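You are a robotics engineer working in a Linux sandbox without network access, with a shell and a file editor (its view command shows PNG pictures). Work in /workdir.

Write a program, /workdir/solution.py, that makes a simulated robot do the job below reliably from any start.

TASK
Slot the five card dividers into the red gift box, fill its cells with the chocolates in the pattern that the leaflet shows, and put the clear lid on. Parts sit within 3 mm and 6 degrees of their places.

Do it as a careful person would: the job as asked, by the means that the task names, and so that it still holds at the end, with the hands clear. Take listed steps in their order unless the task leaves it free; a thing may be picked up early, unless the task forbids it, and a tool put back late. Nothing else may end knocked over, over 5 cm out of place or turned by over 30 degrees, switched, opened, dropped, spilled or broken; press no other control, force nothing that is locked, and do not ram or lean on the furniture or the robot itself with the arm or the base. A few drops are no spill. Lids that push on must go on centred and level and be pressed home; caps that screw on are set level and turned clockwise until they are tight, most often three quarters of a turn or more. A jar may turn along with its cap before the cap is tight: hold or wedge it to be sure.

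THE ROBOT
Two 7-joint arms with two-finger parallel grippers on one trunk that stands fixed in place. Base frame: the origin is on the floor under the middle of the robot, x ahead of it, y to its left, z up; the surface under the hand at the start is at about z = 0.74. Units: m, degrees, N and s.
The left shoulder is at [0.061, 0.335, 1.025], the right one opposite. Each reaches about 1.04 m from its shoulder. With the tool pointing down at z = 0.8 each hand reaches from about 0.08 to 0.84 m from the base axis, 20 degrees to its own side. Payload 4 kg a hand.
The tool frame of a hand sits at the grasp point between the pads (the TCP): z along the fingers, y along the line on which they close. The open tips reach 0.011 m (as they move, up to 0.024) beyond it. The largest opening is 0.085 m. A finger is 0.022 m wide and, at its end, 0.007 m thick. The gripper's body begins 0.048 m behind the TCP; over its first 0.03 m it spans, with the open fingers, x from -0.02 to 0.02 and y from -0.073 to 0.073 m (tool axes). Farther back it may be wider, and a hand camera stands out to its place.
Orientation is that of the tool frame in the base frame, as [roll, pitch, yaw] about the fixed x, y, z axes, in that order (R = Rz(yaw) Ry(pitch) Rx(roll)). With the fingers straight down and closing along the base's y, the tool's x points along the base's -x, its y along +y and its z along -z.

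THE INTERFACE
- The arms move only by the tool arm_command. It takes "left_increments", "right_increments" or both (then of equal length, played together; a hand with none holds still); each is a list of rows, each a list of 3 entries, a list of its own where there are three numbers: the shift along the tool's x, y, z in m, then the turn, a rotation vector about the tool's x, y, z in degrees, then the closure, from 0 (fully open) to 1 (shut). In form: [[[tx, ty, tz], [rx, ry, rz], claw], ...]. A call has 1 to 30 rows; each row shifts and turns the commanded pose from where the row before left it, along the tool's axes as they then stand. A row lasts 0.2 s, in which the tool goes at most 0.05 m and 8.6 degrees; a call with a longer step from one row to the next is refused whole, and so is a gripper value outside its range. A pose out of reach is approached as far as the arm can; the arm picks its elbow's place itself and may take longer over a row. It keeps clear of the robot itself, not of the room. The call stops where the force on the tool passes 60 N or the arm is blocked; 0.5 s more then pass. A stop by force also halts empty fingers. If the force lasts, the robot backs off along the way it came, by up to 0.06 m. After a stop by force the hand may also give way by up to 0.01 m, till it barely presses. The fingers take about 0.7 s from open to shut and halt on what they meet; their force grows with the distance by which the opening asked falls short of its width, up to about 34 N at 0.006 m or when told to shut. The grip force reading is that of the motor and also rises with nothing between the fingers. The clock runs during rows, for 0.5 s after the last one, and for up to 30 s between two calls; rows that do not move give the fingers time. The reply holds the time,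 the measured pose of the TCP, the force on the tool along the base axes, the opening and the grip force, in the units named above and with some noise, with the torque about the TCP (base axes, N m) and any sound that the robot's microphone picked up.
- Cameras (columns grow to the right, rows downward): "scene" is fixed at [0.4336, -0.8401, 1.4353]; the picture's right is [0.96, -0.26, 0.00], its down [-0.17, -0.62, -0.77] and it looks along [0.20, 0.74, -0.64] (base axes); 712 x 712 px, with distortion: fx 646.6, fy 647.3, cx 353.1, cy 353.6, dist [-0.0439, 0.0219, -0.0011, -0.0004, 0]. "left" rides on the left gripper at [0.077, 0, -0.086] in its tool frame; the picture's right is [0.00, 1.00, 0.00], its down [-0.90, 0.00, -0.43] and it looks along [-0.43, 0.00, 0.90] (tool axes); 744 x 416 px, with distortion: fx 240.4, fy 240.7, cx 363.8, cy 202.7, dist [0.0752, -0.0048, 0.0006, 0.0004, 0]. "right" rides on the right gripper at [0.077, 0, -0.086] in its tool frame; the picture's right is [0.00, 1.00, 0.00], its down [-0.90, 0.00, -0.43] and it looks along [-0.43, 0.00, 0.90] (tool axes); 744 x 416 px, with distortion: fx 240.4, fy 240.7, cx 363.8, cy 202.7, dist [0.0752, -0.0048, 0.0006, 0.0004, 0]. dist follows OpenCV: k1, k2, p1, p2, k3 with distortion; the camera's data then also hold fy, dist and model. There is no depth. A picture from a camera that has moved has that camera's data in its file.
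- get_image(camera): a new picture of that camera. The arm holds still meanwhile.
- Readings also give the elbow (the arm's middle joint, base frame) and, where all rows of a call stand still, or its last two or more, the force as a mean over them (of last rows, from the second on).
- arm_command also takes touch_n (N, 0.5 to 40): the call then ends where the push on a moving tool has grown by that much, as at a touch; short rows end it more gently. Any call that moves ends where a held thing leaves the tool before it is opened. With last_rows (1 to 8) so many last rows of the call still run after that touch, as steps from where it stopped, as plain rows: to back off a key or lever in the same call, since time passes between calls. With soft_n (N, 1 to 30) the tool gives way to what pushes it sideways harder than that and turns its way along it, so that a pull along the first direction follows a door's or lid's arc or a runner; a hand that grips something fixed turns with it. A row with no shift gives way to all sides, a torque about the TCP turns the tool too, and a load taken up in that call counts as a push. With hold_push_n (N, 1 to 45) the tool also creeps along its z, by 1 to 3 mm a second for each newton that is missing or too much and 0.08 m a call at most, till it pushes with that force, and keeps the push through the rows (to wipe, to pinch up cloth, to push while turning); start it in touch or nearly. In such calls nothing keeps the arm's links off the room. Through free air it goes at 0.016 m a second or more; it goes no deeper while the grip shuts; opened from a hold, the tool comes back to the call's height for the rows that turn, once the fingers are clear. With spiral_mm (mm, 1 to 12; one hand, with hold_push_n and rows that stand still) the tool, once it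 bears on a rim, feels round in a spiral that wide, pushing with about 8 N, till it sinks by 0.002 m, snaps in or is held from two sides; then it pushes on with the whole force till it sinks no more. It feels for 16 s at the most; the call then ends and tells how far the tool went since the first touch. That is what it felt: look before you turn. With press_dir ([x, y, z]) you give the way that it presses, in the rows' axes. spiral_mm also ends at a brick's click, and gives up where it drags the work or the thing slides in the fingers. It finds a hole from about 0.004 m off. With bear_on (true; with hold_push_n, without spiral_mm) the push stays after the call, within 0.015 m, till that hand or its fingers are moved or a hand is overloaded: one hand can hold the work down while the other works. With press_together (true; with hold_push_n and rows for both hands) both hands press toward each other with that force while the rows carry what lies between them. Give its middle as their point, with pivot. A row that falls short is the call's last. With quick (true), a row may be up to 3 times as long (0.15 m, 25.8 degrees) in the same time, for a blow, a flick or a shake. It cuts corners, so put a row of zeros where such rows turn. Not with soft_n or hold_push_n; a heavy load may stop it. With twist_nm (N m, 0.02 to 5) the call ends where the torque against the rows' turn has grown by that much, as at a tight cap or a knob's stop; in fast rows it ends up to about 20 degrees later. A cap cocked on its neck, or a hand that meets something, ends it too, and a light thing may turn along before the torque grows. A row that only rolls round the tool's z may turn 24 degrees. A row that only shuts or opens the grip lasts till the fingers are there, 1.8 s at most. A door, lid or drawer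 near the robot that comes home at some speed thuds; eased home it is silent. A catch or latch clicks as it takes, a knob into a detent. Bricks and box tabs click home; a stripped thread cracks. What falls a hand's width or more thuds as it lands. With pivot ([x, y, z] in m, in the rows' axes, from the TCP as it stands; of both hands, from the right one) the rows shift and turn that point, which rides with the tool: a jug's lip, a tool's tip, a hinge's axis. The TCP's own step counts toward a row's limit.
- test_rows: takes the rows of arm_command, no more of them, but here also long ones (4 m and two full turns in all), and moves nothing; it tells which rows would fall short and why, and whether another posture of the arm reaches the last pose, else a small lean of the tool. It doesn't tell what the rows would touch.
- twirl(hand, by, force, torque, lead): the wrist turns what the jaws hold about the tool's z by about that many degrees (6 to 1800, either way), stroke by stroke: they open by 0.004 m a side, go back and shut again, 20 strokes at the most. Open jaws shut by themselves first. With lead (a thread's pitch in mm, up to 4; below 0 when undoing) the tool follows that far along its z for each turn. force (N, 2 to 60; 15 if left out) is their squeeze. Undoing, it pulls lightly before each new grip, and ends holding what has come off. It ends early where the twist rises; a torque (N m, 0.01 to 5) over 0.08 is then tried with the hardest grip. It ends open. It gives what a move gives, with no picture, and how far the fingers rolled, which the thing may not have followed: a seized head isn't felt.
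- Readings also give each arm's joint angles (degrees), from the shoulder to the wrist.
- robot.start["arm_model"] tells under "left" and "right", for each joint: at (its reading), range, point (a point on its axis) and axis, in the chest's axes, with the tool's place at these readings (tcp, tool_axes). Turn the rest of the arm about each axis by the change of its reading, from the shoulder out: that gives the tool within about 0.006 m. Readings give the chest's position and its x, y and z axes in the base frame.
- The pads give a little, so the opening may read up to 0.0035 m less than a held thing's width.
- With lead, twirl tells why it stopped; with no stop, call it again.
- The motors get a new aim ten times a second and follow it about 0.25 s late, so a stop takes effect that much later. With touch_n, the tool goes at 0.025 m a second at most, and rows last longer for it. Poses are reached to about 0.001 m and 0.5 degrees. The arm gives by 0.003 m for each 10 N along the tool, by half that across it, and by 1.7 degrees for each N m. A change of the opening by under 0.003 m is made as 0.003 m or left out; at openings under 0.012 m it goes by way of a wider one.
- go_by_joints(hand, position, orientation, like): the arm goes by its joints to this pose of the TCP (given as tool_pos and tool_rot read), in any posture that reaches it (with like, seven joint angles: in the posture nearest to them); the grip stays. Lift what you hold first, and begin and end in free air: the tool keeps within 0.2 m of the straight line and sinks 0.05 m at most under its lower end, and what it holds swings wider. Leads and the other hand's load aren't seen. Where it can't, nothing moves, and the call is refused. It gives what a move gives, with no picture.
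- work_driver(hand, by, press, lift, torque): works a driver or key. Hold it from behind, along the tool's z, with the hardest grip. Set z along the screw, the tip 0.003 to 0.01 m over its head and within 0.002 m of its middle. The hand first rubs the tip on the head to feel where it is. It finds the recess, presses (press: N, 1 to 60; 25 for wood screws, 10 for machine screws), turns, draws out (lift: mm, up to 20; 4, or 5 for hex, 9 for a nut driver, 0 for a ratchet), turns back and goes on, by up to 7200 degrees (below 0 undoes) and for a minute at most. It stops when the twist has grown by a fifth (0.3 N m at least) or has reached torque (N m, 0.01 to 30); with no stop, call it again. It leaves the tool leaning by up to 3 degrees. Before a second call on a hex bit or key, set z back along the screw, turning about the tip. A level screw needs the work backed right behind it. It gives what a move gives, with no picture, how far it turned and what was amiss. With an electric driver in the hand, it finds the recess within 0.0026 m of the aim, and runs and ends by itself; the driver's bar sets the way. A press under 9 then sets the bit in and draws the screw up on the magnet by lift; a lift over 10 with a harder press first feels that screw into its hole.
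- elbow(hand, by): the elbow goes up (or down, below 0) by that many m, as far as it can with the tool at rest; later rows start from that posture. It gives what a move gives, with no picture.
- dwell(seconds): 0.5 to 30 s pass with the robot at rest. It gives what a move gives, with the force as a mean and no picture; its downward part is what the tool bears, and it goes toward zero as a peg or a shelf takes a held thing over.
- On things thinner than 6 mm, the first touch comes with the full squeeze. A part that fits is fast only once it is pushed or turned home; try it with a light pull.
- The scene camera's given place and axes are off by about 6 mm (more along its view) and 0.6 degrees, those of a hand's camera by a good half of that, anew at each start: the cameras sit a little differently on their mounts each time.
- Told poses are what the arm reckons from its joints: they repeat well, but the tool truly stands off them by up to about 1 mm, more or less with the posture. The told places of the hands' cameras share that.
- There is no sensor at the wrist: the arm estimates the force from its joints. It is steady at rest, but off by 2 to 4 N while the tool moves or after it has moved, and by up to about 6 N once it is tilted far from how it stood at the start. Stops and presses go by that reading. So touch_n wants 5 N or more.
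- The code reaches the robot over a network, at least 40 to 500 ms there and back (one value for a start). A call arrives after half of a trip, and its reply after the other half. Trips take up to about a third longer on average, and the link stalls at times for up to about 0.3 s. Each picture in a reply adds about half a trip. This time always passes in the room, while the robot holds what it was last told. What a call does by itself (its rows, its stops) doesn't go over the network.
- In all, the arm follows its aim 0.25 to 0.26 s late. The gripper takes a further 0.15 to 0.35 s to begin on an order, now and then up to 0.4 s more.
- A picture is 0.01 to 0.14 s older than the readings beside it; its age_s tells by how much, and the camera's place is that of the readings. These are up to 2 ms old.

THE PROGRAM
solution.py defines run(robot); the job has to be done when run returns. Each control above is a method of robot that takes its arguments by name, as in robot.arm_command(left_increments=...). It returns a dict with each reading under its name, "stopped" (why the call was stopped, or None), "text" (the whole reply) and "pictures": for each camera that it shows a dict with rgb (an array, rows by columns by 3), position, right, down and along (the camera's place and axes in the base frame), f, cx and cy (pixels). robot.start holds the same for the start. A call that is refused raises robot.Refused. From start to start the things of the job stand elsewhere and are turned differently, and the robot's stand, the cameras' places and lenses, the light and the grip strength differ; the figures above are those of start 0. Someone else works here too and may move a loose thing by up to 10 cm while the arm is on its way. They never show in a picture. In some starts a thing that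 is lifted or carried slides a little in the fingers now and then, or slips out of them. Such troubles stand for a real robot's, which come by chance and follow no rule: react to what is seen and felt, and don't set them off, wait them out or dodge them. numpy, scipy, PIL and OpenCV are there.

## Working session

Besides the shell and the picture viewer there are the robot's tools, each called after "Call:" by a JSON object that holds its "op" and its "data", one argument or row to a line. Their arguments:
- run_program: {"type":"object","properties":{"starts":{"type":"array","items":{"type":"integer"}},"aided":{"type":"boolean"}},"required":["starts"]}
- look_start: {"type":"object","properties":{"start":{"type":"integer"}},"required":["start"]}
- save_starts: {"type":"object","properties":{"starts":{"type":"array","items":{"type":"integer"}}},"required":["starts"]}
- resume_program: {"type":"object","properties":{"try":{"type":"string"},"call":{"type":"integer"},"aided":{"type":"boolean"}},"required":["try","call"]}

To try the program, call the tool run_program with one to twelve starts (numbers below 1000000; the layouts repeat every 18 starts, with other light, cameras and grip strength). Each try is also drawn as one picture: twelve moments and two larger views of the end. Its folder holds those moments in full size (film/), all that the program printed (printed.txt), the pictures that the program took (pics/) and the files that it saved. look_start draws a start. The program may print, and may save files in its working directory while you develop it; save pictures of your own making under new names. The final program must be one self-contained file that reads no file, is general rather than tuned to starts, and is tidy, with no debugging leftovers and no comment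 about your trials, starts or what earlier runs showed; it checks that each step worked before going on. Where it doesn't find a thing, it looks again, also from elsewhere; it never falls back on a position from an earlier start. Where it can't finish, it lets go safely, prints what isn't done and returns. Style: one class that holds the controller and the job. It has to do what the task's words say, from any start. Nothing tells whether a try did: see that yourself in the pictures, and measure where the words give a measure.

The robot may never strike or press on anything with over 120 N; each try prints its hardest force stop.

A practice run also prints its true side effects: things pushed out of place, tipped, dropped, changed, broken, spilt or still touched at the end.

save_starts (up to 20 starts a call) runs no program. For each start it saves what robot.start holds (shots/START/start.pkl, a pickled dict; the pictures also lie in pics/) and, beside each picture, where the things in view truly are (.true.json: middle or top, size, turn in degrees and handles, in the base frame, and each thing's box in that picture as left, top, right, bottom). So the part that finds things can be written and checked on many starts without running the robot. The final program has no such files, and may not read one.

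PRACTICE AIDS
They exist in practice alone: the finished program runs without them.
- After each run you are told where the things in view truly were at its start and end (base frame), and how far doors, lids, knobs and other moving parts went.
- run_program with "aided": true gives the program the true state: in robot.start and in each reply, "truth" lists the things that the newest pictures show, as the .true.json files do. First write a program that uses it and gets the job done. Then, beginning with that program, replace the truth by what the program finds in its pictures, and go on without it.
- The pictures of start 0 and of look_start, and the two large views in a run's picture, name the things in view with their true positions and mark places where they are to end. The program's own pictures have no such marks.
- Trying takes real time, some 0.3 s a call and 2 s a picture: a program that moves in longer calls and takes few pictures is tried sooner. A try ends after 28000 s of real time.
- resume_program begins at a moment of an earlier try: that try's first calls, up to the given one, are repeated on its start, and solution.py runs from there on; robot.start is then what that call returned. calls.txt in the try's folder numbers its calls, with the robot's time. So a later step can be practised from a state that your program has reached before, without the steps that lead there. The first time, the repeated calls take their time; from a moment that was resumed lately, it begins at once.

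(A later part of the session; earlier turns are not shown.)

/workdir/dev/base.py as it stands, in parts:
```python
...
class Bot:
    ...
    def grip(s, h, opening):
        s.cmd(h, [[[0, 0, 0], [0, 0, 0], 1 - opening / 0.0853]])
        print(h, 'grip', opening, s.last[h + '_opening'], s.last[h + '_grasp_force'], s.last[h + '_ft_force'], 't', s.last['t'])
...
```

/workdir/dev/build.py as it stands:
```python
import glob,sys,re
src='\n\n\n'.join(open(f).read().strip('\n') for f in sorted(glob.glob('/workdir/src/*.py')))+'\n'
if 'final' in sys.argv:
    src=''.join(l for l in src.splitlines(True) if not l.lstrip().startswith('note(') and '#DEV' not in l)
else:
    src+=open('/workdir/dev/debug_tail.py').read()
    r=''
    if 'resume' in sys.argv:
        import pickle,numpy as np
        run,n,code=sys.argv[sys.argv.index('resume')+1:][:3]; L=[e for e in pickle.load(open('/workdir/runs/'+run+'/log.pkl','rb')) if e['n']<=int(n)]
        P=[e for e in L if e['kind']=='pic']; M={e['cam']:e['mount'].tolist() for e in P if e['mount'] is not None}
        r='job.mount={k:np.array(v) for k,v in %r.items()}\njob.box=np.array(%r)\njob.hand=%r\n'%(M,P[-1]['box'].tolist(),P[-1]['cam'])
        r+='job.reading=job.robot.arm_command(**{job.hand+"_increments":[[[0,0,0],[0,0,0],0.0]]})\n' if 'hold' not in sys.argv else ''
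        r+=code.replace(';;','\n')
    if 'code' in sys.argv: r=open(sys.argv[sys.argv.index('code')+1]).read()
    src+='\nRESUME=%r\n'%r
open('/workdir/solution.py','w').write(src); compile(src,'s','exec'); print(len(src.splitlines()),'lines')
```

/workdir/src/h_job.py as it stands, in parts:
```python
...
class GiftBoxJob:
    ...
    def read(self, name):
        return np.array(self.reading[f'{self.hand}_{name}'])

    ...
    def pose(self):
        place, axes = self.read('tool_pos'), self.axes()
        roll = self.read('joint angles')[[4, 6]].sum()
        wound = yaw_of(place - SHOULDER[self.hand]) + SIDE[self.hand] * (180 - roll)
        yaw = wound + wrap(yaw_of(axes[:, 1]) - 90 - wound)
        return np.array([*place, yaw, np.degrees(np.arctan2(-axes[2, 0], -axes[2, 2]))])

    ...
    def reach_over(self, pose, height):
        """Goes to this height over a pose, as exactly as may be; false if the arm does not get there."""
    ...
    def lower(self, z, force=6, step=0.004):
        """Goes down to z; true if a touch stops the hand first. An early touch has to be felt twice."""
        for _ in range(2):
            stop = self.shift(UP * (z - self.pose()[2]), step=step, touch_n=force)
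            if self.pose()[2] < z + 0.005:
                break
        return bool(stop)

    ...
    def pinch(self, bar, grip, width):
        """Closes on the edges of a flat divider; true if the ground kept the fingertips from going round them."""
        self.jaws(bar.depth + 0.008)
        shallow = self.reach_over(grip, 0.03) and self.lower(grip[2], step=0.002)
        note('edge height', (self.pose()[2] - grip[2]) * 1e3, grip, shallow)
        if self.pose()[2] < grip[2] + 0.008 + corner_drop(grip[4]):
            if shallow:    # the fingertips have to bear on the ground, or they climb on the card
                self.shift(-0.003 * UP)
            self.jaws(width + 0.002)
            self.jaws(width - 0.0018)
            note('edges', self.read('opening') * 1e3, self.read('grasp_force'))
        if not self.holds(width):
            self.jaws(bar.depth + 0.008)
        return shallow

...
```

```bash
cd /workdir; cp -r src src_bak5; cat dev/rep.py; cat dev/rep2.py; cat dev/x_cards.py; python dev/build.py
```

```text
"""Short report of what was out of the ordinary in runs."""
import sys,pickle,numpy as np,glob
for run in sorted(sum([glob.glob('/workdir/runs/'+r+'*') for r in sys.argv[1:]],[])):
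    L=[e for e in pickle.load(open(run+'/log.pkl','rb'))]; N=[e for e in L if e['kind']=='note']; print('==',run.split('/')[-1])
    first=[];rel=False;final={};out=[]
    for e in N:
        a=e['args']; k=a[0]; odd=False
        if k in('STOPPED','TEXT','touch','stage','JOINTS','REFUSED','NOTFOUND','centre','fallen','edges','meeting'): odd=True
        if k=='FAILED': out.append('%d FAILED %s'%(e['n'],' | '.join(l.strip().split(' in ')[-1] for l in a[1].splitlines() if 'File' in l or 'Error' in l)))
        if k.startswith('END'): out.append(e['line'])
        if k=='seat': odd=abs(a[2])>1.5
        if k=='held': odd=a[2] is None or np.abs(a[2]).max()>2 or (a[3] and abs(a[4])>6.5)
        if k=='lying': odd=a[2] is None
        if k=='after': odd=a[2] is None or np.abs(a[2]).max()>2 or a[4]>5.5
        if k=='examine': odd=a[4][2]<0.99 and a[5]>0.15
        if k=='gripped': odd=not 23.5<a[1]<28.5
        if k=='grip': odd=len(a)<2 or a[1]>4.5
        if k=='release': rel=True
        if k=='cell':
            ok=a[3] and a[3][0]==a[2] and a[3][1]; odd=(a[3] is not None or rel) and not ok or ok and np.linalg.norm(a[4])>2.4
            if ok: final[a[1]]=np.linalg.norm(a[4])
            if ok and rel: first.append('%s%.1f'%(a[2][0],np.linalg.norm(a[4])))
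            rel=False
        if k=='TEXT' and sum('TEXT' in o for o in out)>2: odd=False
        if odd: out.append('%d %s'%(e['n'],e['line'][:130]))
    print('\n'.join(out if len(out)<26 else out[:22]+['...']+out[-3:])); print('drops',' '.join(first),'| pushes',sum(e['args'][0]=='pushed' for e in N),'| worst final %.1f'%max(final.values(),default=0),'| surveys',sum(e.get('tag')=='survey' for e in L)//3)
"""Drop tests of dividers: each fit next to the truth."""
from lib import *
for run in sorted(sum([glob.glob('/workdir/runs/'+r+'*') for r in sys.argv[1:]],[])):
    print('==',run.split('/')[-1]); T=[]; out=[]
    for e in LOGS(run):
        if e['kind']=='pic' and e['truth']: T=([t for t in e['truth'] if 'divider' in t['name']]+T)[:12]
        if e['kind']!='note': continue
        a=e['args']; k=a[0]
        if k=='STOPPED': out.append('\n%d %s'%(e['n'],'DROP' if 'INJ' in a[1] else 'SLIP' if 'held' in a[1] else a[1][:90]))
        if k=='stray':
            t=min([t for t in T if t['name'][:4]==a[1][:4]] or T,key=lambda t:np.linalg.norm(np.array(t['centre'])*1e3-a[2]))
            out.append('[%d %s z%d tilt%d fit%d err%s dyaw%d f%.2f dips%s]'%(e['n'],a[1][0],t['centre'][2]*1e3-740,t['tilt'],np.degrees(np.arccos(a[4][2])),np.round(a[2]-np.array(t['centre'])*1e3).astype(int).tolist(),wrap(yaw_of(a[3])-t['yaw'],180),a[5],np.round(a[6]).astype(int).tolist()))
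        if k=='edge height': out.append('eh%.0f%s'%(a[1],'T'*bool(a[3])))
        if k=='edges': out.append('E%.0f'%a[1])
        if k=='touch': out.append('touch%.0f'%a[1])
        if k=='bite': out.append('B%.0f'%a[2])
        if k=='meeting': out.append('meet%d/%.2f'%(a[2][6],a[3][2]))
        if k=='seat' and abs(a[2]-7)>1.4: out.append('seat%.0f'%a[2])
        if k=='pressed' and abs(a[2])>1: out.append('press%.0f'%a[2])
        if k=='REFUSED': out.append('REFUSED '+a[1][:80])
        if k=='held' and (a[2] is None or np.abs(a[2]).max()>2.5): out.append('held%s'%(a[2] if a[2] is None else np.round(a[2]).astype(int).tolist()))
        if k=='after' and a[2] is not None: out.append('OK' if np.abs(a[2]).max()<3 and a[4]<7 else 'bad')
        if k=='FAILED': out.append('\nFAILED '+a[1].splitlines()[-1])
    print(' '.join(out).replace(', ',','),'| tilts',[t['tilt'] for t in T[:5]])
INJECT = dict(within=['slot_in'], width=(0.001, 0.004), key=lambda j: len(j.seated), fuse=(0.035, 0.36), p=1.0)
job.use('left')
for bar, slot in SLOTS:
    job.fit_bar(bar, slot)
job.park()
1667 lines
```

```bash
cd /workdir; python - <<'E'
p='src/h_job.py'; s=open(p).read()
s=s.replace("""        shallow = self.reach_over(grip, 0.03) and self.lower(grip[2], step=0.002)
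""","""        touched = self.reach_over(grip, 0.03) and self.lower(grip[2], step=0.002)
        shallow = touched or self.pose()[2] > grip[2] + 0.0015
""")
open(p,'w').write(s)
p='dev/rep.py'; s=open(p).read()
s=s.replace("if k=='seat': odd=abs(a[2])>1.5","if k=='seat': odd=abs(a[2]-(0 if a[1]=='lid' else 7))>1.5\n        if k=='pressed': odd=abs(a[2])>1\n        if k in('stray','edge height'): odd=True\n        if k=='bite': odd=a[2]<1")
open(p,'w').write(s)
E
python dev/build.py
```

```text
1668 lines
```

Call:
{"op": "run_program", "data": {
  "starts": [120,121,122,123,124,125,126,127,128,129,130,131],
  "aided": true
}}

```text
start 120: the program ran to its end; ended at 1132 s after 1037 calls; force stops 0; side effects: none; picture: runs/033_start120/film.png
truly, at the start (base frame, m): red gift box middle [0.646, 0.077, 0.751], turned -92.0 degrees; long card divider middle [0.644, 0.278, 0.756], turned -89.0 degrees; long card divider middle [0.58, 0.277, 0.756], turned -89.0 degrees; short card divider middle [0.516, 0.276, 0.756], turned -89.0 degrees; short card divider middle [0.548, 0.277, 0.756], turned -89.0 degrees; short card divider middle [0.612, 0.278, 0.756], turned -89.0 degrees; dark chocolate middle [0.775, -0.076, 0.757], turned -31.0 degrees; dark chocolate middle [0.811, -0.022, 0.752], turned -135.0 degrees; dark chocolate middle [0.668, -0.07, 0.764], turned -109.0 degrees; dark chocolate middle [0.513, 0.104, 0.752], turned -22.0 degrees; raspberry chocolate middle [0.747, -0.257, 0.763], turned -142.0 degrees; raspberry chocolate middle [0.513, -0.022, 0.751], turned -40.0 degrees; raspberry chocolate middle [0.674, -0.323, 0.751], turned -33.0 degrees; raspberry chocolate middle [0.756, -0.344, 0.751], turned -104.0 degrees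; white truffle middle [0.588, -0.243, 0.764], turned -116.0 degrees; white truffle middle [0.577, -0.16, 0.764], turned 162.0 degrees
truly, at the end (base frame, m): red gift box middle [0.646, 0.076, 0.751], turned -92.0 degrees; long card divider middle [0.666, 0.075, 0.752], turned -92.0 degrees; long card divider middle [0.626, 0.077, 0.752], turned -92.0 degrees; short card divider middle [0.645, 0.036, 0.752], turned -2.0 degrees; short card divider middle [0.646, 0.075, 0.752], turned -2.0 degrees; short card divider middle [0.648, 0.116, 0.752], turned -3.0 degrees; dark chocolate middle [0.646, 0.096, 0.756], turned 20.0 degrees; dark chocolate middle [0.603, 0.018, 0.756], turned -142.0 degrees; dark chocolate middle [0.688, 0.135, 0.756], turned -91.0 degrees; dark chocolate middle [0.645, 0.056, 0.756], turned -50.0 degrees; raspberry chocolate middle [0.646, 0.136, 0.755], turned -140.0 degrees; raspberry chocolate middle [0.606, 0.057, 0.755], turned -31.0 degrees; raspberry chocolate middle [0.644, 0.017, 0.755], turned -67.0 degrees; raspberry chocolate middle [0.687, 0.095, 0.755], turned -38.0 degrees; white truffle middle [0.685, 0.055, 0.756], turned -116.0 degrees; white truffle middle [0.607, 0.097, 0.756], turned 166.0 degrees
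FAILED RuntimeError('the lid could not be fitted')

start 121: the program ran to its end; ended at 780 s after 602 calls; force stops 0; side effects: none; picture: runs/033_start121/film.png
truly, at the start (base frame, m): red gift box middle [0.536, 0.089, 0.751], turned -109.0 degrees; long card divider middle [0.725, 0.319, 0.756], turned -72.0 degrees; long card divider middle [0.664, 0.3, 0.756], turned -72.0 degrees; short card divider middle [0.603, 0.281, 0.756], turned -72.0 degrees; short card divider middle [0.633, 0.29, 0.756], turned -72.0 degrees; short card divider middle [0.694, 0.31, 0.756], turned -72.0 degrees; dark chocolate middle [0.735, -0.093, 0.752], turned -72.0 degrees; dark chocolate middle [0.758, -0.195, 0.752], turned -122.0 degrees; dark chocolate middle [0.563, -0.141, 0.764], turned 79.0 degrees; dark chocolate middle [0.731, -0.249, 0.752], turned 38.0 degrees; raspberry chocolate middle [0.503, -0.212, 0.751], turned -97.0 degrees; raspberry chocolate middle [0.464, -0.067, 0.751], turned 176.0 degrees; raspberry chocolate middle [0.569, -0.06, 0.751], turned 140.0 degrees; raspberry chocolate middle [0.644, -0.293, 0.763], turned -117.0 degrees; white truffle middle [0.57, -0.382, 0.752], turned -152.0 degrees; white truffle middle [0.459, -0.283, 0.752], turned -60.0 degrees
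truly, at the end (base frame, m): red gift box middle [0.535, 0.088, 0.751], turned -109.0 degrees; long card divider middle [0.554, 0.082, 0.752], turned -109.0 degrees; long card divider middle [0.516, 0.095, 0.752], turned -109.0 degrees; short card divider middle [0.549, 0.126, 0.752], turned -20.0 degrees; short card divider middle [0.522, 0.05, 0.752], turned -19.0 degrees; dark chocolate middle [0.542, 0.107, 0.756], turned -37.0 degrees; dark chocolate middle [0.53, 0.07, 0.756], turned -141.0 degrees; dark chocolate middle [0.594, 0.131, 0.756], turned 84.0 degrees; dark chocolate middle [0.478, 0.046, 0.756], turned 52.0 degrees; raspberry chocolate middle [0.491, 0.082, 0.755], turned -76.0 degrees; raspberry chocolate middle [0.515, 0.031, 0.755], turned 169.0 degrees; raspberry chocolate middle [0.555, 0.144, 0.755], turned 129.0 degrees; raspberry chocolate middle [0.581, 0.093, 0.755], turned -121.0 degrees; white truffle middle [0.567, 0.055, 0.756], turned 171.0 degrees; white truffle middle [0.505, 0.12, 0.756], turned -63.0 degrees; gold praline middle [0.518, 0.158, 0.756], turned 160.0 degrees

start 122: the program ran to its end; ended at 937 s after 587 calls; force stops 0; side effects: none; picture: runs/033_start122/film.png
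truly, at the start (base frame, m): red gift box middle [0.435, 0.194, 0.751], turned 109.0 degrees; long card divider middle [0.732, 0.301, 0.756], turned -74.0 degrees; long card divider middle [0.671, 0.284, 0.756], turned -74.0 degrees; short card divider middle [0.609, 0.266, 0.756], turned -74.0 degrees; short card divider middle [0.64, 0.275, 0.756], turned -74.0 degrees; short card divider middle [0.702, 0.292, 0.756], turned -74.0 degrees; dark chocolate middle [0.488, -0.195, 0.752], turned -128.0 degrees; dark chocolate middle [0.729, -0.191, 0.752], turned 91.0 degrees; dark chocolate middle [0.505, -0.026, 0.752], turned -37.0 degrees; dark chocolate middle [0.563, -0.376, 0.752], turned 7.0 degrees; raspberry chocolate middle [0.572, -0.018, 0.751], turned -56.0 degrees; raspberry chocolate middle [0.734, -0.359, 0.751], turned -123.0 degrees; raspberry chocolate middle [0.73, -0.093, 0.751], turned 177.0 degrees; raspberry chocolate middle [0.474, -0.321, 0.751], turned -115.0 degrees; white truffle middle [0.781, -0.31, 0.754], turned -118.0 degrees; white truffle middle [0.565, -0.262, 0.764], turned 109.0 degrees
truly, at the end (base frame, m): red gift box middle [0.433, 0.194, 0.751], turned 109.0 degrees; long card divider middle [0.453, 0.201, 0.752], turned -71.0 degrees; long card divider middle [0.414, 0.188, 0.752], turned -71.0 degrees; short card divider middle [0.434, 0.194, 0.752], turned -162.0 degrees; short card divider middle [0.42, 0.232, 0.752], turned -162.0 degrees; short card divider middle [0.447, 0.156, 0.752], turned -163.0 degrees; dark chocolate middle [0.439, 0.176, 0.756], turned -98.0 degrees; dark chocolate middle [0.452, 0.263, 0.756], turned 66.0 degrees; dark chocolate middle [0.426, 0.213, 0.756], turned -33.0 degrees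; dark chocolate middle [0.415, 0.124, 0.756], turned -37.0 degrees; raspberry chocolate middle [0.452, 0.136, 0.755], turned -70.0 degrees; raspberry chocolate middle [0.465, 0.225, 0.755], turned -120.0 degrees; raspberry chocolate middle [0.414, 0.25, 0.755], turned 164.0 degrees; raspberry chocolate middle [0.402, 0.16, 0.755], turned -109.0 degrees; white truffle middle [0.478, 0.187, 0.756], turned -161.0 degrees; white truffle middle [0.388, 0.199, 0.756], turned 106.0 degrees

start 123: the program ran to its end; ended at 925 s after 650 calls; force stops 0; side effects: none; picture: runs/033_start123/film.png
truly, at the start (base frame, m): red gift box middle [0.485, 0.173, 0.751], turned -1.0 degrees; long card divider middle [0.633, 0.414, 0.756], turned -59.0 degrees; long card divider middle [0.578, 0.382, 0.756], turned -59.0 degrees; short card divider middle [0.524, 0.349, 0.756], turned -59.0 degrees; short card divider middle [0.551, 0.365, 0.756], turned -59.0 degrees; short card divider middle [0.606, 0.398, 0.756], turned -59.0 degrees; dark chocolate middle [0.76, -0.105, 0.752], turned -37.0 degrees; dark chocolate middle [0.475, -0.022, 0.752], turned 177.0 degrees; dark chocolate middle [0.556, -0.012, 0.752], turned -58.0 degrees; dark chocolate middle [0.502, -0.101, 0.752], turned -175.0 degrees; raspberry chocolate middle [0.648, -0.01, 0.751], turned -14.0 degrees; raspberry chocolate middle [0.49, -0.143, 0.751], turned -171.0 degrees; raspberry chocolate middle [0.501, -0.329, 0.751], turned -22.0 degrees; raspberry chocolate middle [0.463, -0.212, 0.751], turned 136.0 degrees; white truffle middle [0.694, -0.098, 0.764], turned -23.0 degrees; white truffle middle [0.693, -0.295, 0.764], turned -139.0 degrees
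truly, at the end (base frame, m): red gift box middle [0.485, 0.163, 0.751], turned -3.0 degrees; long card divider middle [0.484, 0.143, 0.752], turned -3.0 degrees; long card divider middle [0.486, 0.183, 0.752], turned -3.0 degrees; short card divider middle [0.485, 0.163, 0.752], turned -93.0 degrees; short card divider middle [0.525, 0.161, 0.752], turned -93.0 degrees; short card divider middle [0.445, 0.164, 0.752], turned -94.0 degrees; dark chocolate middle [0.543, 0.12, 0.756], turned -44.0 degrees; dark chocolate middle [0.427, 0.205, 0.756], turned -172.0 degrees; dark chocolate middle [0.466, 0.163, 0.756], turned -59.0 degrees; dark chocolate middle [0.505, 0.162, 0.756], turned 147.0 degrees; raspberry chocolate middle [0.425, 0.166, 0.755], turned -10.0 degrees; raspberry chocolate middle [0.467, 0.204, 0.755], turned -153.0 degrees; raspberry chocolate middle [0.502, 0.122, 0.755], turned -21.0 degrees; raspberry chocolate middle [0.544, 0.16, 0.755], turned 141.0 degrees; white truffle middle [0.462, 0.125, 0.756], turned -22.0 degrees; white truffle middle [0.506, 0.202, 0.756], turned -136.0 degrees

start 124: the program ran to its end; ended at 890 s after 629 calls; force stops 0; side effects: none; picture: runs/033_start124/film.png
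truly, at the start (base frame, m): red gift box middle [0.552, 0.091, 0.751], turned -177.0 degrees; long card divider middle [0.591, 0.347, 0.756], turned -106.0 degrees; long card divider middle [0.529, 0.365, 0.756], turned -106.0 degrees; short card divider middle [0.467, 0.382, 0.756], turned -106.0 degrees; short card divider middle [0.498, 0.373, 0.756], turned -106.0 degrees; short card divider middle [0.56, 0.356, 0.756], turned -106.0 degrees; dark chocolate middle [0.486, 0.209, 0.752], turned 150.0 degrees; dark chocolate middle [0.747, 0.049, 0.752], turned -83.0 degrees; dark chocolate middle [0.74, -0.291, 0.752], turned -137.0 degrees; dark chocolate middle [0.535, -0.21, 0.764], turned 72.0 degrees; raspberry chocolate middle [0.768, -0.213, 0.751], turned 129.0 degrees; raspberry chocolate middle [0.568, -0.086, 0.763], turned -85.0 degrees; raspberry chocolate middle [0.678, 0.132, 0.751], turned 180.0 degrees; raspberry chocolate middle [0.477, -0.281, 0.751], turned -55.0 degrees; white truffle middle [0.598, -0.314, 0.752], turned -48.0 degrees; white truffle middle [0.577, -0.264, 0.752], turned -119.0 degrees
truly, at the end (base frame, m): red gift box middle [0.553, 0.09, 0.751], turned -178.0 degrees; long card divider middle [0.552, 0.11, 0.752], turned -178.0 degrees; long card divider middle [0.554, 0.07, 0.752], turned -178.0 degrees; short card divider middle [0.513, 0.088, 0.752], turned -87.0 degrees; short card divider middle [0.593, 0.091, 0.752], turned -87.0 degrees; short card divider middle [0.553, 0.09, 0.752], turned -87.0 degrees; dark chocolate middle [0.615, 0.052, 0.756], turned 155.0 degrees; dark chocolate middle [0.572, 0.09, 0.756], turned -59.0 degrees; dark chocolate middle [0.492, 0.126, 0.756], turned -159.0 degrees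; dark chocolate middle [0.534, 0.089, 0.756], turned 60.0 degrees; raspberry chocolate middle [0.574, 0.051, 0.755], turned 106.0 degrees; raspberry chocolate middle [0.492, 0.088, 0.755], turned -88.0 degrees; raspberry chocolate middle [0.531, 0.129, 0.755], turned -175.0 degrees; raspberry chocolate middle [0.613, 0.093, 0.755], turned -56.0 degrees; white truffle middle [0.535, 0.05, 0.756], turned -88.0 degrees; white truffle middle [0.57, 0.131, 0.756], turned -70.0 degrees

start 125: the program ran to its end; ended at 716 s after 547 calls; force stops 0; side effects: none; picture: runs/033_start125/film.png
truly, at the start (base frame, m): red gift box middle [0.539, 0.114, 0.751], turned 91.0 degrees; long card divider middle [0.63, 0.398, 0.756], turned -70.0 degrees; long card divider middle [0.57, 0.376, 0.756], turned -70.0 degrees; short card divider middle [0.509, 0.354, 0.756], turned -70.0 degrees; short card divider middle [0.54, 0.365, 0.756], turned -70.0 degrees; short card divider middle [0.6, 0.387, 0.756], turned -70.0 degrees; dark chocolate middle [0.475, -0.032, 0.752], turned 177.0 degrees; dark chocolate middle [0.7, -0.345, 0.752], turned -71.0 degrees; dark chocolate middle [0.56, -0.19, 0.764], turned 115.0 degrees; dark chocolate middle [0.603, -0.085, 0.764], turned 113.0 degrees; raspberry chocolate middle [0.692, -0.02, 0.751], turned -6.0 degrees; raspberry chocolate middle [0.724, -0.16, 0.756], turned -51.0 degrees; raspberry chocolate middle [0.454, -0.159, 0.751], turned 80.0 degrees; raspberry chocolate middle [0.556, -0.072, 0.763], turned 92.0 degrees; white truffle middle [0.488, -0.224, 0.752], turned -126.0 degrees; white truffle middle [0.498, -0.102, 0.752], turned -43.0 degrees
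truly, at the end (base frame, m): red gift box middle [0.539, 0.112, 0.751], turned 91.0 degrees; long card divider middle [0.559, 0.112, 0.752], turned -89.0 degrees; long card divider middle [0.519, 0.112, 0.752], turned -89.0 degrees; short card divider middle [0.538, 0.153, 0.752], turned 0.0 degrees; short card divider middle [0.539, 0.112, 0.752], turned 1.0 degrees; short card divider middle [0.539, 0.071, 0.752], turned 0.0 degrees; dark chocolate middle [0.499, 0.051, 0.756], turned 178.0 degrees; dark chocolate middle [0.538, 0.093, 0.756], turned -77.0 degrees; dark chocolate middle [0.578, 0.172, 0.756], turned 173.0 degrees; dark chocolate middle [0.538, 0.132, 0.756], turned 110.0 degrees; raspberry chocolate middle [0.577, 0.133, 0.755], turned 6.0 degrees; raspberry chocolate middle [0.538, 0.171, 0.755], turned -22.0 degrees; raspberry chocolate middle [0.499, 0.091, 0.755], turned 76.0 degrees; raspberry chocolate middle [0.539, 0.053, 0.755], turned 93.0 degrees; white truffle middle [0.498, 0.131, 0.756], turned -144.0 degrees; white truffle middle [0.579, 0.092, 0.756], turned -79.0 degrees

start 126: the program ran to its end; ended at 906 s after 634 calls; force stops 0; side effects: none; picture: runs/033_start126/film.png
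truly, at the start (base frame, m): red gift box middle [0.578, 0.036, 0.751], turned 180.0 degrees; long card divider middle [0.621, 0.327, 0.756], turned -98.0 degrees; long card divider middle [0.558, 0.336, 0.756], turned -98.0 degrees; short card divider middle [0.494, 0.344, 0.756], turned -98.0 degrees; short card divider middle [0.526, 0.34, 0.756], turned -98.0 degrees; short card divider middle [0.589, 0.331, 0.756], turned -98.0 degrees; dark chocolate middle [0.464, -0.36, 0.752], turned 159.0 degrees; dark chocolate middle [0.599, -0.319, 0.764], turned 15.0 degrees; dark chocolate middle [0.741, -0.057, 0.752], turned 70.0 degrees; dark chocolate middle [0.636, -0.22, 0.764], turned 30.0 degrees; raspberry chocolate middle [0.659, -0.368, 0.751], turned -161.0 degrees; raspberry chocolate middle [0.739, -0.319, 0.751], turned -47.0 degrees; raspberry chocolate middle [0.602, -0.398, 0.751], turned 58.0 degrees; raspberry chocolate middle [0.521, -0.313, 0.763], turned -77.0 degrees; white truffle middle [0.759, -0.172, 0.752], turned -136.0 degrees; white truffle middle [0.537, -0.409, 0.752], turned -176.0 degrees
truly, at the end (base frame, m): red gift box middle [0.579, 0.036, 0.751], turned -180.0 degrees; long card divider middle [0.579, 0.016, 0.752], turned -180.0 degrees; long card divider middle [0.579, 0.056, 0.752], turned -180.0 degrees; short card divider middle [0.539, 0.036, 0.752], turned -90.0 degrees; short card divider middle [0.62, 0.037, 0.752], turned -89.0 degrees; dark chocolate middle [0.598, 0.036, 0.756], turned 135.0 degrees; dark chocolate middle [0.639, -0.004, 0.756], turned 15.0 degrees; dark chocolate middle [0.558, 0.037, 0.756], turned 61.0 degrees; dark chocolate middle [0.519, 0.076, 0.756], turned 28.0 degrees; raspberry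 chocolate middle [0.64, 0.037, 0.755], turned -123.0 degrees; raspberry chocolate middle [0.519, 0.037, 0.755], turned -59.0 degrees; raspberry chocolate middle [0.599, -0.002, 0.755], turned 58.0 degrees; raspberry chocolate middle [0.559, 0.076, 0.755], turned -70.0 degrees; white truffle middle [0.6, 0.076, 0.756], turned -129.0 degrees; white truffle middle [0.559, -0.003, 0.756], turned 178.0 degrees; gold praline middle [0.639, 0.075, 0.756], turned -150.0 degrees

start 127: the program ran to its end; ended at 820 s after 610 calls; force stops 0; side effects: none; picture: runs/033_start127/film.png
truly, at the start (base frame, m): red gift box middle [0.614, 0.083, 0.751], turned 51.0 degrees; long card divider middle [0.801, 0.337, 0.756], turned -108.0 degrees; long card divider middle [0.74, 0.357, 0.756], turned -108.0 degrees; short card divider middle [0.679, 0.377, 0.756], turned -108.0 degrees; short card divider middle [0.71, 0.367, 0.756], turned -108.0 degrees; short card divider middle [0.77, 0.347, 0.756], turned -108.0 degrees; dark chocolate middle [0.61, -0.15, 0.764], turned -55.0 degrees; dark chocolate middle [0.728, -0.352, 0.752], turned 116.0 degrees; dark chocolate middle [0.54, -0.242, 0.752], turned 12.0 degrees; dark chocolate middle [0.764, 0.0, 0.752], turned -151.0 degrees; raspberry chocolate middle [0.533, -0.178, 0.751], turned 125.0 degrees; raspberry chocolate middle [0.786, -0.174, 0.751], turned 44.0 degrees; raspberry chocolate middle [0.677, -0.142, 0.763], turned -47.0 degrees; raspberry chocolate middle [0.784, -0.09, 0.751], turned -169.0 degrees; white truffle middle [0.677, -0.353, 0.753], turned -117.0 degrees; white truffle middle [0.599, -0.231, 0.764], turned -78.0 degrees
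truly, at the end (base frame, m): red gift box middle [0.612, 0.082, 0.751], turned 50.0 degrees; long card divider middle [0.628, 0.069, 0.752], turned -130.0 degrees; long card divider middle [0.597, 0.095, 0.752], turned -130.0 degrees; short card divider middle [0.638, 0.113, 0.752], turned -40.0 degrees; short card divider middle [0.586, 0.051, 0.752], turned -40.0 degrees; dark chocolate middle [0.682, 0.104, 0.756], turned -47.0 degrees; dark chocolate middle [0.543, 0.061, 0.756], turned 139.0 degrees; dark chocolate middle [0.599, 0.067, 0.756], turned 8.0 degrees; dark chocolate middle [0.625, 0.098, 0.756], turned -147.0 degrees; raspberry chocolate middle [0.569, 0.093, 0.755], turned 133.0 degrees; raspberry chocolate middle [0.65, 0.128, 0.755], turned 54.0 degrees; raspberry chocolate middle [0.574, 0.037, 0.755], turned -50.0 degrees; raspberry chocolate middle [0.656, 0.072, 0.755], turned -161.0 degrees; white truffle middle [0.63, 0.041, 0.756], turned 19.0 degrees; white truffle middle [0.594, 0.123, 0.756], turned -66.0 degrees; gold praline middle [0.604, 0.01, 0.756], turned -107.0 degrees

start 128: the program ran to its end; ended at 811 s after 599 calls; force stops 0; side effects: none; picture: runs/033_start128/film.png
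truly, at the start (base frame, m): red gift box middle [0.643, 0.061, 0.751], turned 1.0 degrees; long card divider middle [0.681, 0.295, 0.756], turned -69.0 degrees; long card divider middle [0.621, 0.272, 0.756], turned -69.0 degrees; short card divider middle [0.562, 0.249, 0.756], turned -69.0 degrees; short card divider middle [0.592, 0.261, 0.756], turned -69.0 degrees; short card divider middle [0.651, 0.284, 0.756], turned -69.0 degrees; dark chocolate middle [0.491, 0.06, 0.752], turned 150.0 degrees; dark chocolate middle [0.502, -0.178, 0.752], turned 83.0 degrees; dark chocolate middle [0.678, -0.257, 0.764], turned -107.0 degrees; dark chocolate middle [0.506, 0.013, 0.752], turned -95.0 degrees; raspberry chocolate middle [0.548, -0.328, 0.751], turned -180.0 degrees; raspberry chocolate middle [0.645, -0.311, 0.763], turned -64.0 degrees; raspberry chocolate middle [0.658, -0.066, 0.753], turned -2.0 degrees; raspberry chocolate middle [0.789, -0.272, 0.751], turned -175.0 degrees; white truffle middle [0.724, -0.079, 0.752], turned 44.0 degrees; white truffle middle [0.781, -0.05, 0.752], turned 42.0 degrees
truly, at the end (base frame, m): red gift box middle [0.644, 0.06, 0.751], turned 0.0 degrees; long card divider middle [0.644, 0.04, 0.752], turned 0.0 degrees; long card divider middle [0.644, 0.081, 0.752], turned 0.0 degrees; short card divider middle [0.685, 0.06, 0.752], turned -90.0 degrees; short card divider middle [0.644, 0.061, 0.752], turned -90.0 degrees; short card divider middle [0.603, 0.06, 0.752], turned -90.0 degrees; dark chocolate middle [0.704, 0.019, 0.756], turned 152.0 degrees; dark chocolate middle [0.663, 0.06, 0.756], turned 32.0 degrees; dark chocolate middle [0.624, 0.061, 0.756], turned -101.0 degrees; dark chocolate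 middle [0.583, 0.099, 0.756], turned -89.0 degrees; raspberry chocolate middle [0.584, 0.06, 0.755], turned 165.0 degrees; raspberry chocolate middle [0.703, 0.06, 0.755], turned -22.0 degrees; raspberry chocolate middle [0.624, 0.1, 0.755], turned -158.0 degrees; raspberry chocolate middle [0.666, 0.021, 0.755], turned -128.0 degrees; white truffle middle [0.664, 0.099, 0.756], turned 2.0 degrees; white truffle middle [0.625, 0.02, 0.756], turned 47.0 degrees

start 129: the program ran to its end; ended at 1133 s after 663 calls; force stops 0; side effects: none; picture: runs/033_start129/film.png
truly, at the start (base frame, m): red gift box middle [0.625, 0.086, 0.751], turned -91.0 degrees; long card divider middle [0.607, 0.351, 0.756], turned -93.0 degrees; long card divider middle [0.544, 0.354, 0.756], turned -93.0 degrees; short card divider middle [0.48, 0.358, 0.756], turned -93.0 degrees; short card divider middle [0.512, 0.356, 0.756], turned -93.0 degrees; short card divider middle [0.576, 0.352, 0.756], turned -93.0 degrees; dark chocolate middle [0.531, -0.323, 0.752], turned 61.0 degrees; dark chocolate middle [0.549, -0.11, 0.752], turned 143.0 degrees; dark chocolate middle [0.614, 0.209, 0.752], turned 6.0 degrees; dark chocolate middle [0.787, -0.159, 0.752], turned 14.0 degrees; raspberry chocolate middle [0.506, 0.062, 0.751], turned 128.0 degrees; raspberry chocolate middle [0.578, -0.052, 0.763], turned 55.0 degrees; raspberry chocolate middle [0.746, -0.258, 0.763], turned 82.0 degrees; raspberry chocolate middle [0.534, -0.234, 0.751], turned 92.0 degrees; white truffle middle [0.807, -0.041, 0.752], turned -107.0 degrees; white truffle middle [0.713, -0.092, 0.764], turned -85.0 degrees
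truly, at the end (base frame, m): red gift box middle [0.627, 0.085, 0.751], turned -89.0 degrees; long card divider middle [0.607, 0.085, 0.752], turned -89.0 degrees; long card divider middle [0.647, 0.086, 0.752], turned -89.0 degrees; short card divider middle [0.628, 0.045, 0.752], turned -179.0 degrees; short card divider middle [0.626, 0.125, 0.752], turned -179.0 degrees; dark chocolate middle [0.666, 0.145, 0.756], turned 91.0 degrees; dark chocolate middle [0.589, 0.023, 0.756], turned 97.0 degrees; dark chocolate middle [0.626, 0.105, 0.756], turned -6.0 degrees; dark chocolate middle [0.627, 0.065, 0.756], turned 51.0 degrees; raspberry chocolate middle [0.587, 0.065, 0.755], turned 132.0 degrees; raspberry chocolate middle [0.625, 0.146, 0.755], turned 60.0 degrees; raspberry chocolate middle [0.667, 0.105, 0.755], turned 92.0 degrees; raspberry chocolate middle [0.628, 0.025, 0.755], turned 91.0 degrees; white truffle middle [0.666, 0.066, 0.756], turned -86.0 degrees; white truffle middle [0.587, 0.104, 0.756], turned -112.0 degrees; gold praline middle [0.668, 0.027, 0.756], turned -150.0 degrees

start 130: the program ran to its end; ended at 1044 s after 735 calls; force stops 0; side effects: none; picture: runs/033_start130/film.png
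truly, at the start (base frame, m): red gift box middle [0.584, 0.142, 0.751], turned -89.0 degrees; long card divider middle [0.656, 0.358, 0.756], turned -74.0 degrees; long card divider middle [0.594, 0.341, 0.756], turned -74.0 degrees; short card divider middle [0.533, 0.323, 0.756], turned -74.0 degrees; short card divider middle [0.564, 0.332, 0.756], turned -74.0 degrees; short card divider middle [0.625, 0.349, 0.756], turned -74.0 degrees; dark chocolate middle [0.443, -0.071, 0.752], turned 41.0 degrees; dark chocolate middle [0.583, -0.093, 0.764], turned -108.0 degrees; dark chocolate middle [0.459, 0.223, 0.752], turned -5.0 degrees; dark chocolate middle [0.449, 0.053, 0.752], turned -159.0 degrees; raspberry chocolate middle [0.456, -0.003, 0.751], turned 87.0 degrees; raspberry chocolate middle [0.637, -0.21, 0.763], turned -71.0 degrees; raspberry chocolate middle [0.508, -0.3, 0.751], turned -129.0 degrees; raspberry chocolate middle [0.539, -0.23, 0.763], turned -81.0 degrees; white truffle middle [0.737, -0.095, 0.752], turned -43.0 degrees; white truffle middle [0.508, -0.158, 0.764], turned 65.0 degrees
truly, at the end (base frame, m): red gift box middle [0.585, 0.141, 0.751], turned -89.0 degrees; long card divider middle [0.605, 0.141, 0.752], turned -89.0 degrees; long card divider middle [0.565, 0.141, 0.752], turned -89.0 degrees; short card divider middle [0.585, 0.141, 0.752], turned 1.0 degrees; short card divider middle [0.585, 0.181, 0.752], turned 1.0 degrees; short card divider middle [0.586, 0.101, 0.752], turned 2.0 degrees; dark chocolate middle [0.623, 0.202, 0.756], turned 61.0 degrees; dark chocolate middle [0.584, 0.161, 0.756], turned -177.0 degrees; dark chocolate middle [0.547, 0.08, 0.756], turned 9.0 degrees; dark chocolate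 middle [0.585, 0.122, 0.756], turned -133.0 degrees; raspberry chocolate middle [0.583, 0.201, 0.755], turned 115.0 degrees; raspberry chocolate middle [0.545, 0.122, 0.755], turned -76.0 degrees; raspberry chocolate middle [0.625, 0.162, 0.755], turned -147.0 degrees; raspberry chocolate middle [0.587, 0.082, 0.755], turned -90.0 degrees; white truffle middle [0.626, 0.123, 0.756], turned 27.0 degrees; white truffle middle [0.545, 0.161, 0.756], turned 61.0 degrees

start 131: the program ran to its end; ended at 1229 s after 793 calls; force stops 0; side effects: none; picture: runs/033_start131/film.png
truly, at the start (base frame, m): red gift box middle [0.508, 0.084, 0.751], turned 135.0 degrees; long card divider middle [0.786, 0.298, 0.756], turned -57.0 degrees; long card divider middle [0.732, 0.264, 0.756], turned -57.0 degrees; short card divider middle [0.678, 0.229, 0.756], turned -57.0 degrees; short card divider middle [0.705, 0.247, 0.756], turned -57.0 degrees; short card divider middle [0.759, 0.281, 0.756], turned -57.0 degrees; dark chocolate middle [0.659, -0.17, 0.764], turned 141.0 degrees; dark chocolate middle [0.486, -0.199, 0.752], turned 105.0 degrees; dark chocolate middle [0.575, -0.177, 0.764], turned -92.0 degrees; dark chocolate middle [0.709, -0.447, 0.752], turned 5.0 degrees; raspberry chocolate middle [0.543, -0.308, 0.751], turned 64.0 degrees; raspberry chocolate middle [0.795, -0.436, 0.751], turned 159.0 degrees; raspberry chocolate middle [0.816, -0.163, 0.751], turned 112.0 degrees; raspberry chocolate middle [0.722, -0.349, 0.763], turned 108.0 degrees; white truffle middle [0.804, -0.292, 0.752], turned -124.0 degrees; white truffle middle [0.794, -0.384, 0.752], turned -146.0 degrees
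truly, at the end (base frame, m): red gift box middle [0.509, 0.085, 0.751], turned 135.0 degrees; long card divider middle [0.523, 0.1, 0.752], turned -45.0 degrees; long card divider middle [0.496, 0.07, 0.752], turned -45.0 degrees; short card divider middle [0.51, 0.085, 0.752], turned -133.0 degrees; short card divider middle [0.481, 0.113, 0.752], turned -133.0 degrees; short card divider middle [0.538, 0.056, 0.752], turned -133.0 degrees; dark chocolate middle [0.494, 0.156, 0.756], turned 136.0 degrees; dark chocolate middle [0.523, 0.071, 0.756], turned 66.0 degrees; dark chocolate middle [0.525, 0.015, 0.756], turned -75.0 degrees; dark chocolate middle [0.495, 0.099, 0.756], turned 7.0 degrees; raspberry chocolate middle [0.496, 0.043, 0.755], turned 81.0 degrees; raspberry chocolate middle [0.523, 0.128, 0.755], turned 149.0 degrees; raspberry chocolate middle [0.467, 0.127, 0.755], turned 159.0 degrees; raspberry chocolate middle [0.552, 0.044, 0.755], turned 134.0 degrees; white truffle middle [0.467, 0.072, 0.756], turned -125.0 degrees; white truffle middle [0.552, 0.098, 0.756], turned -142.0 degrees
```

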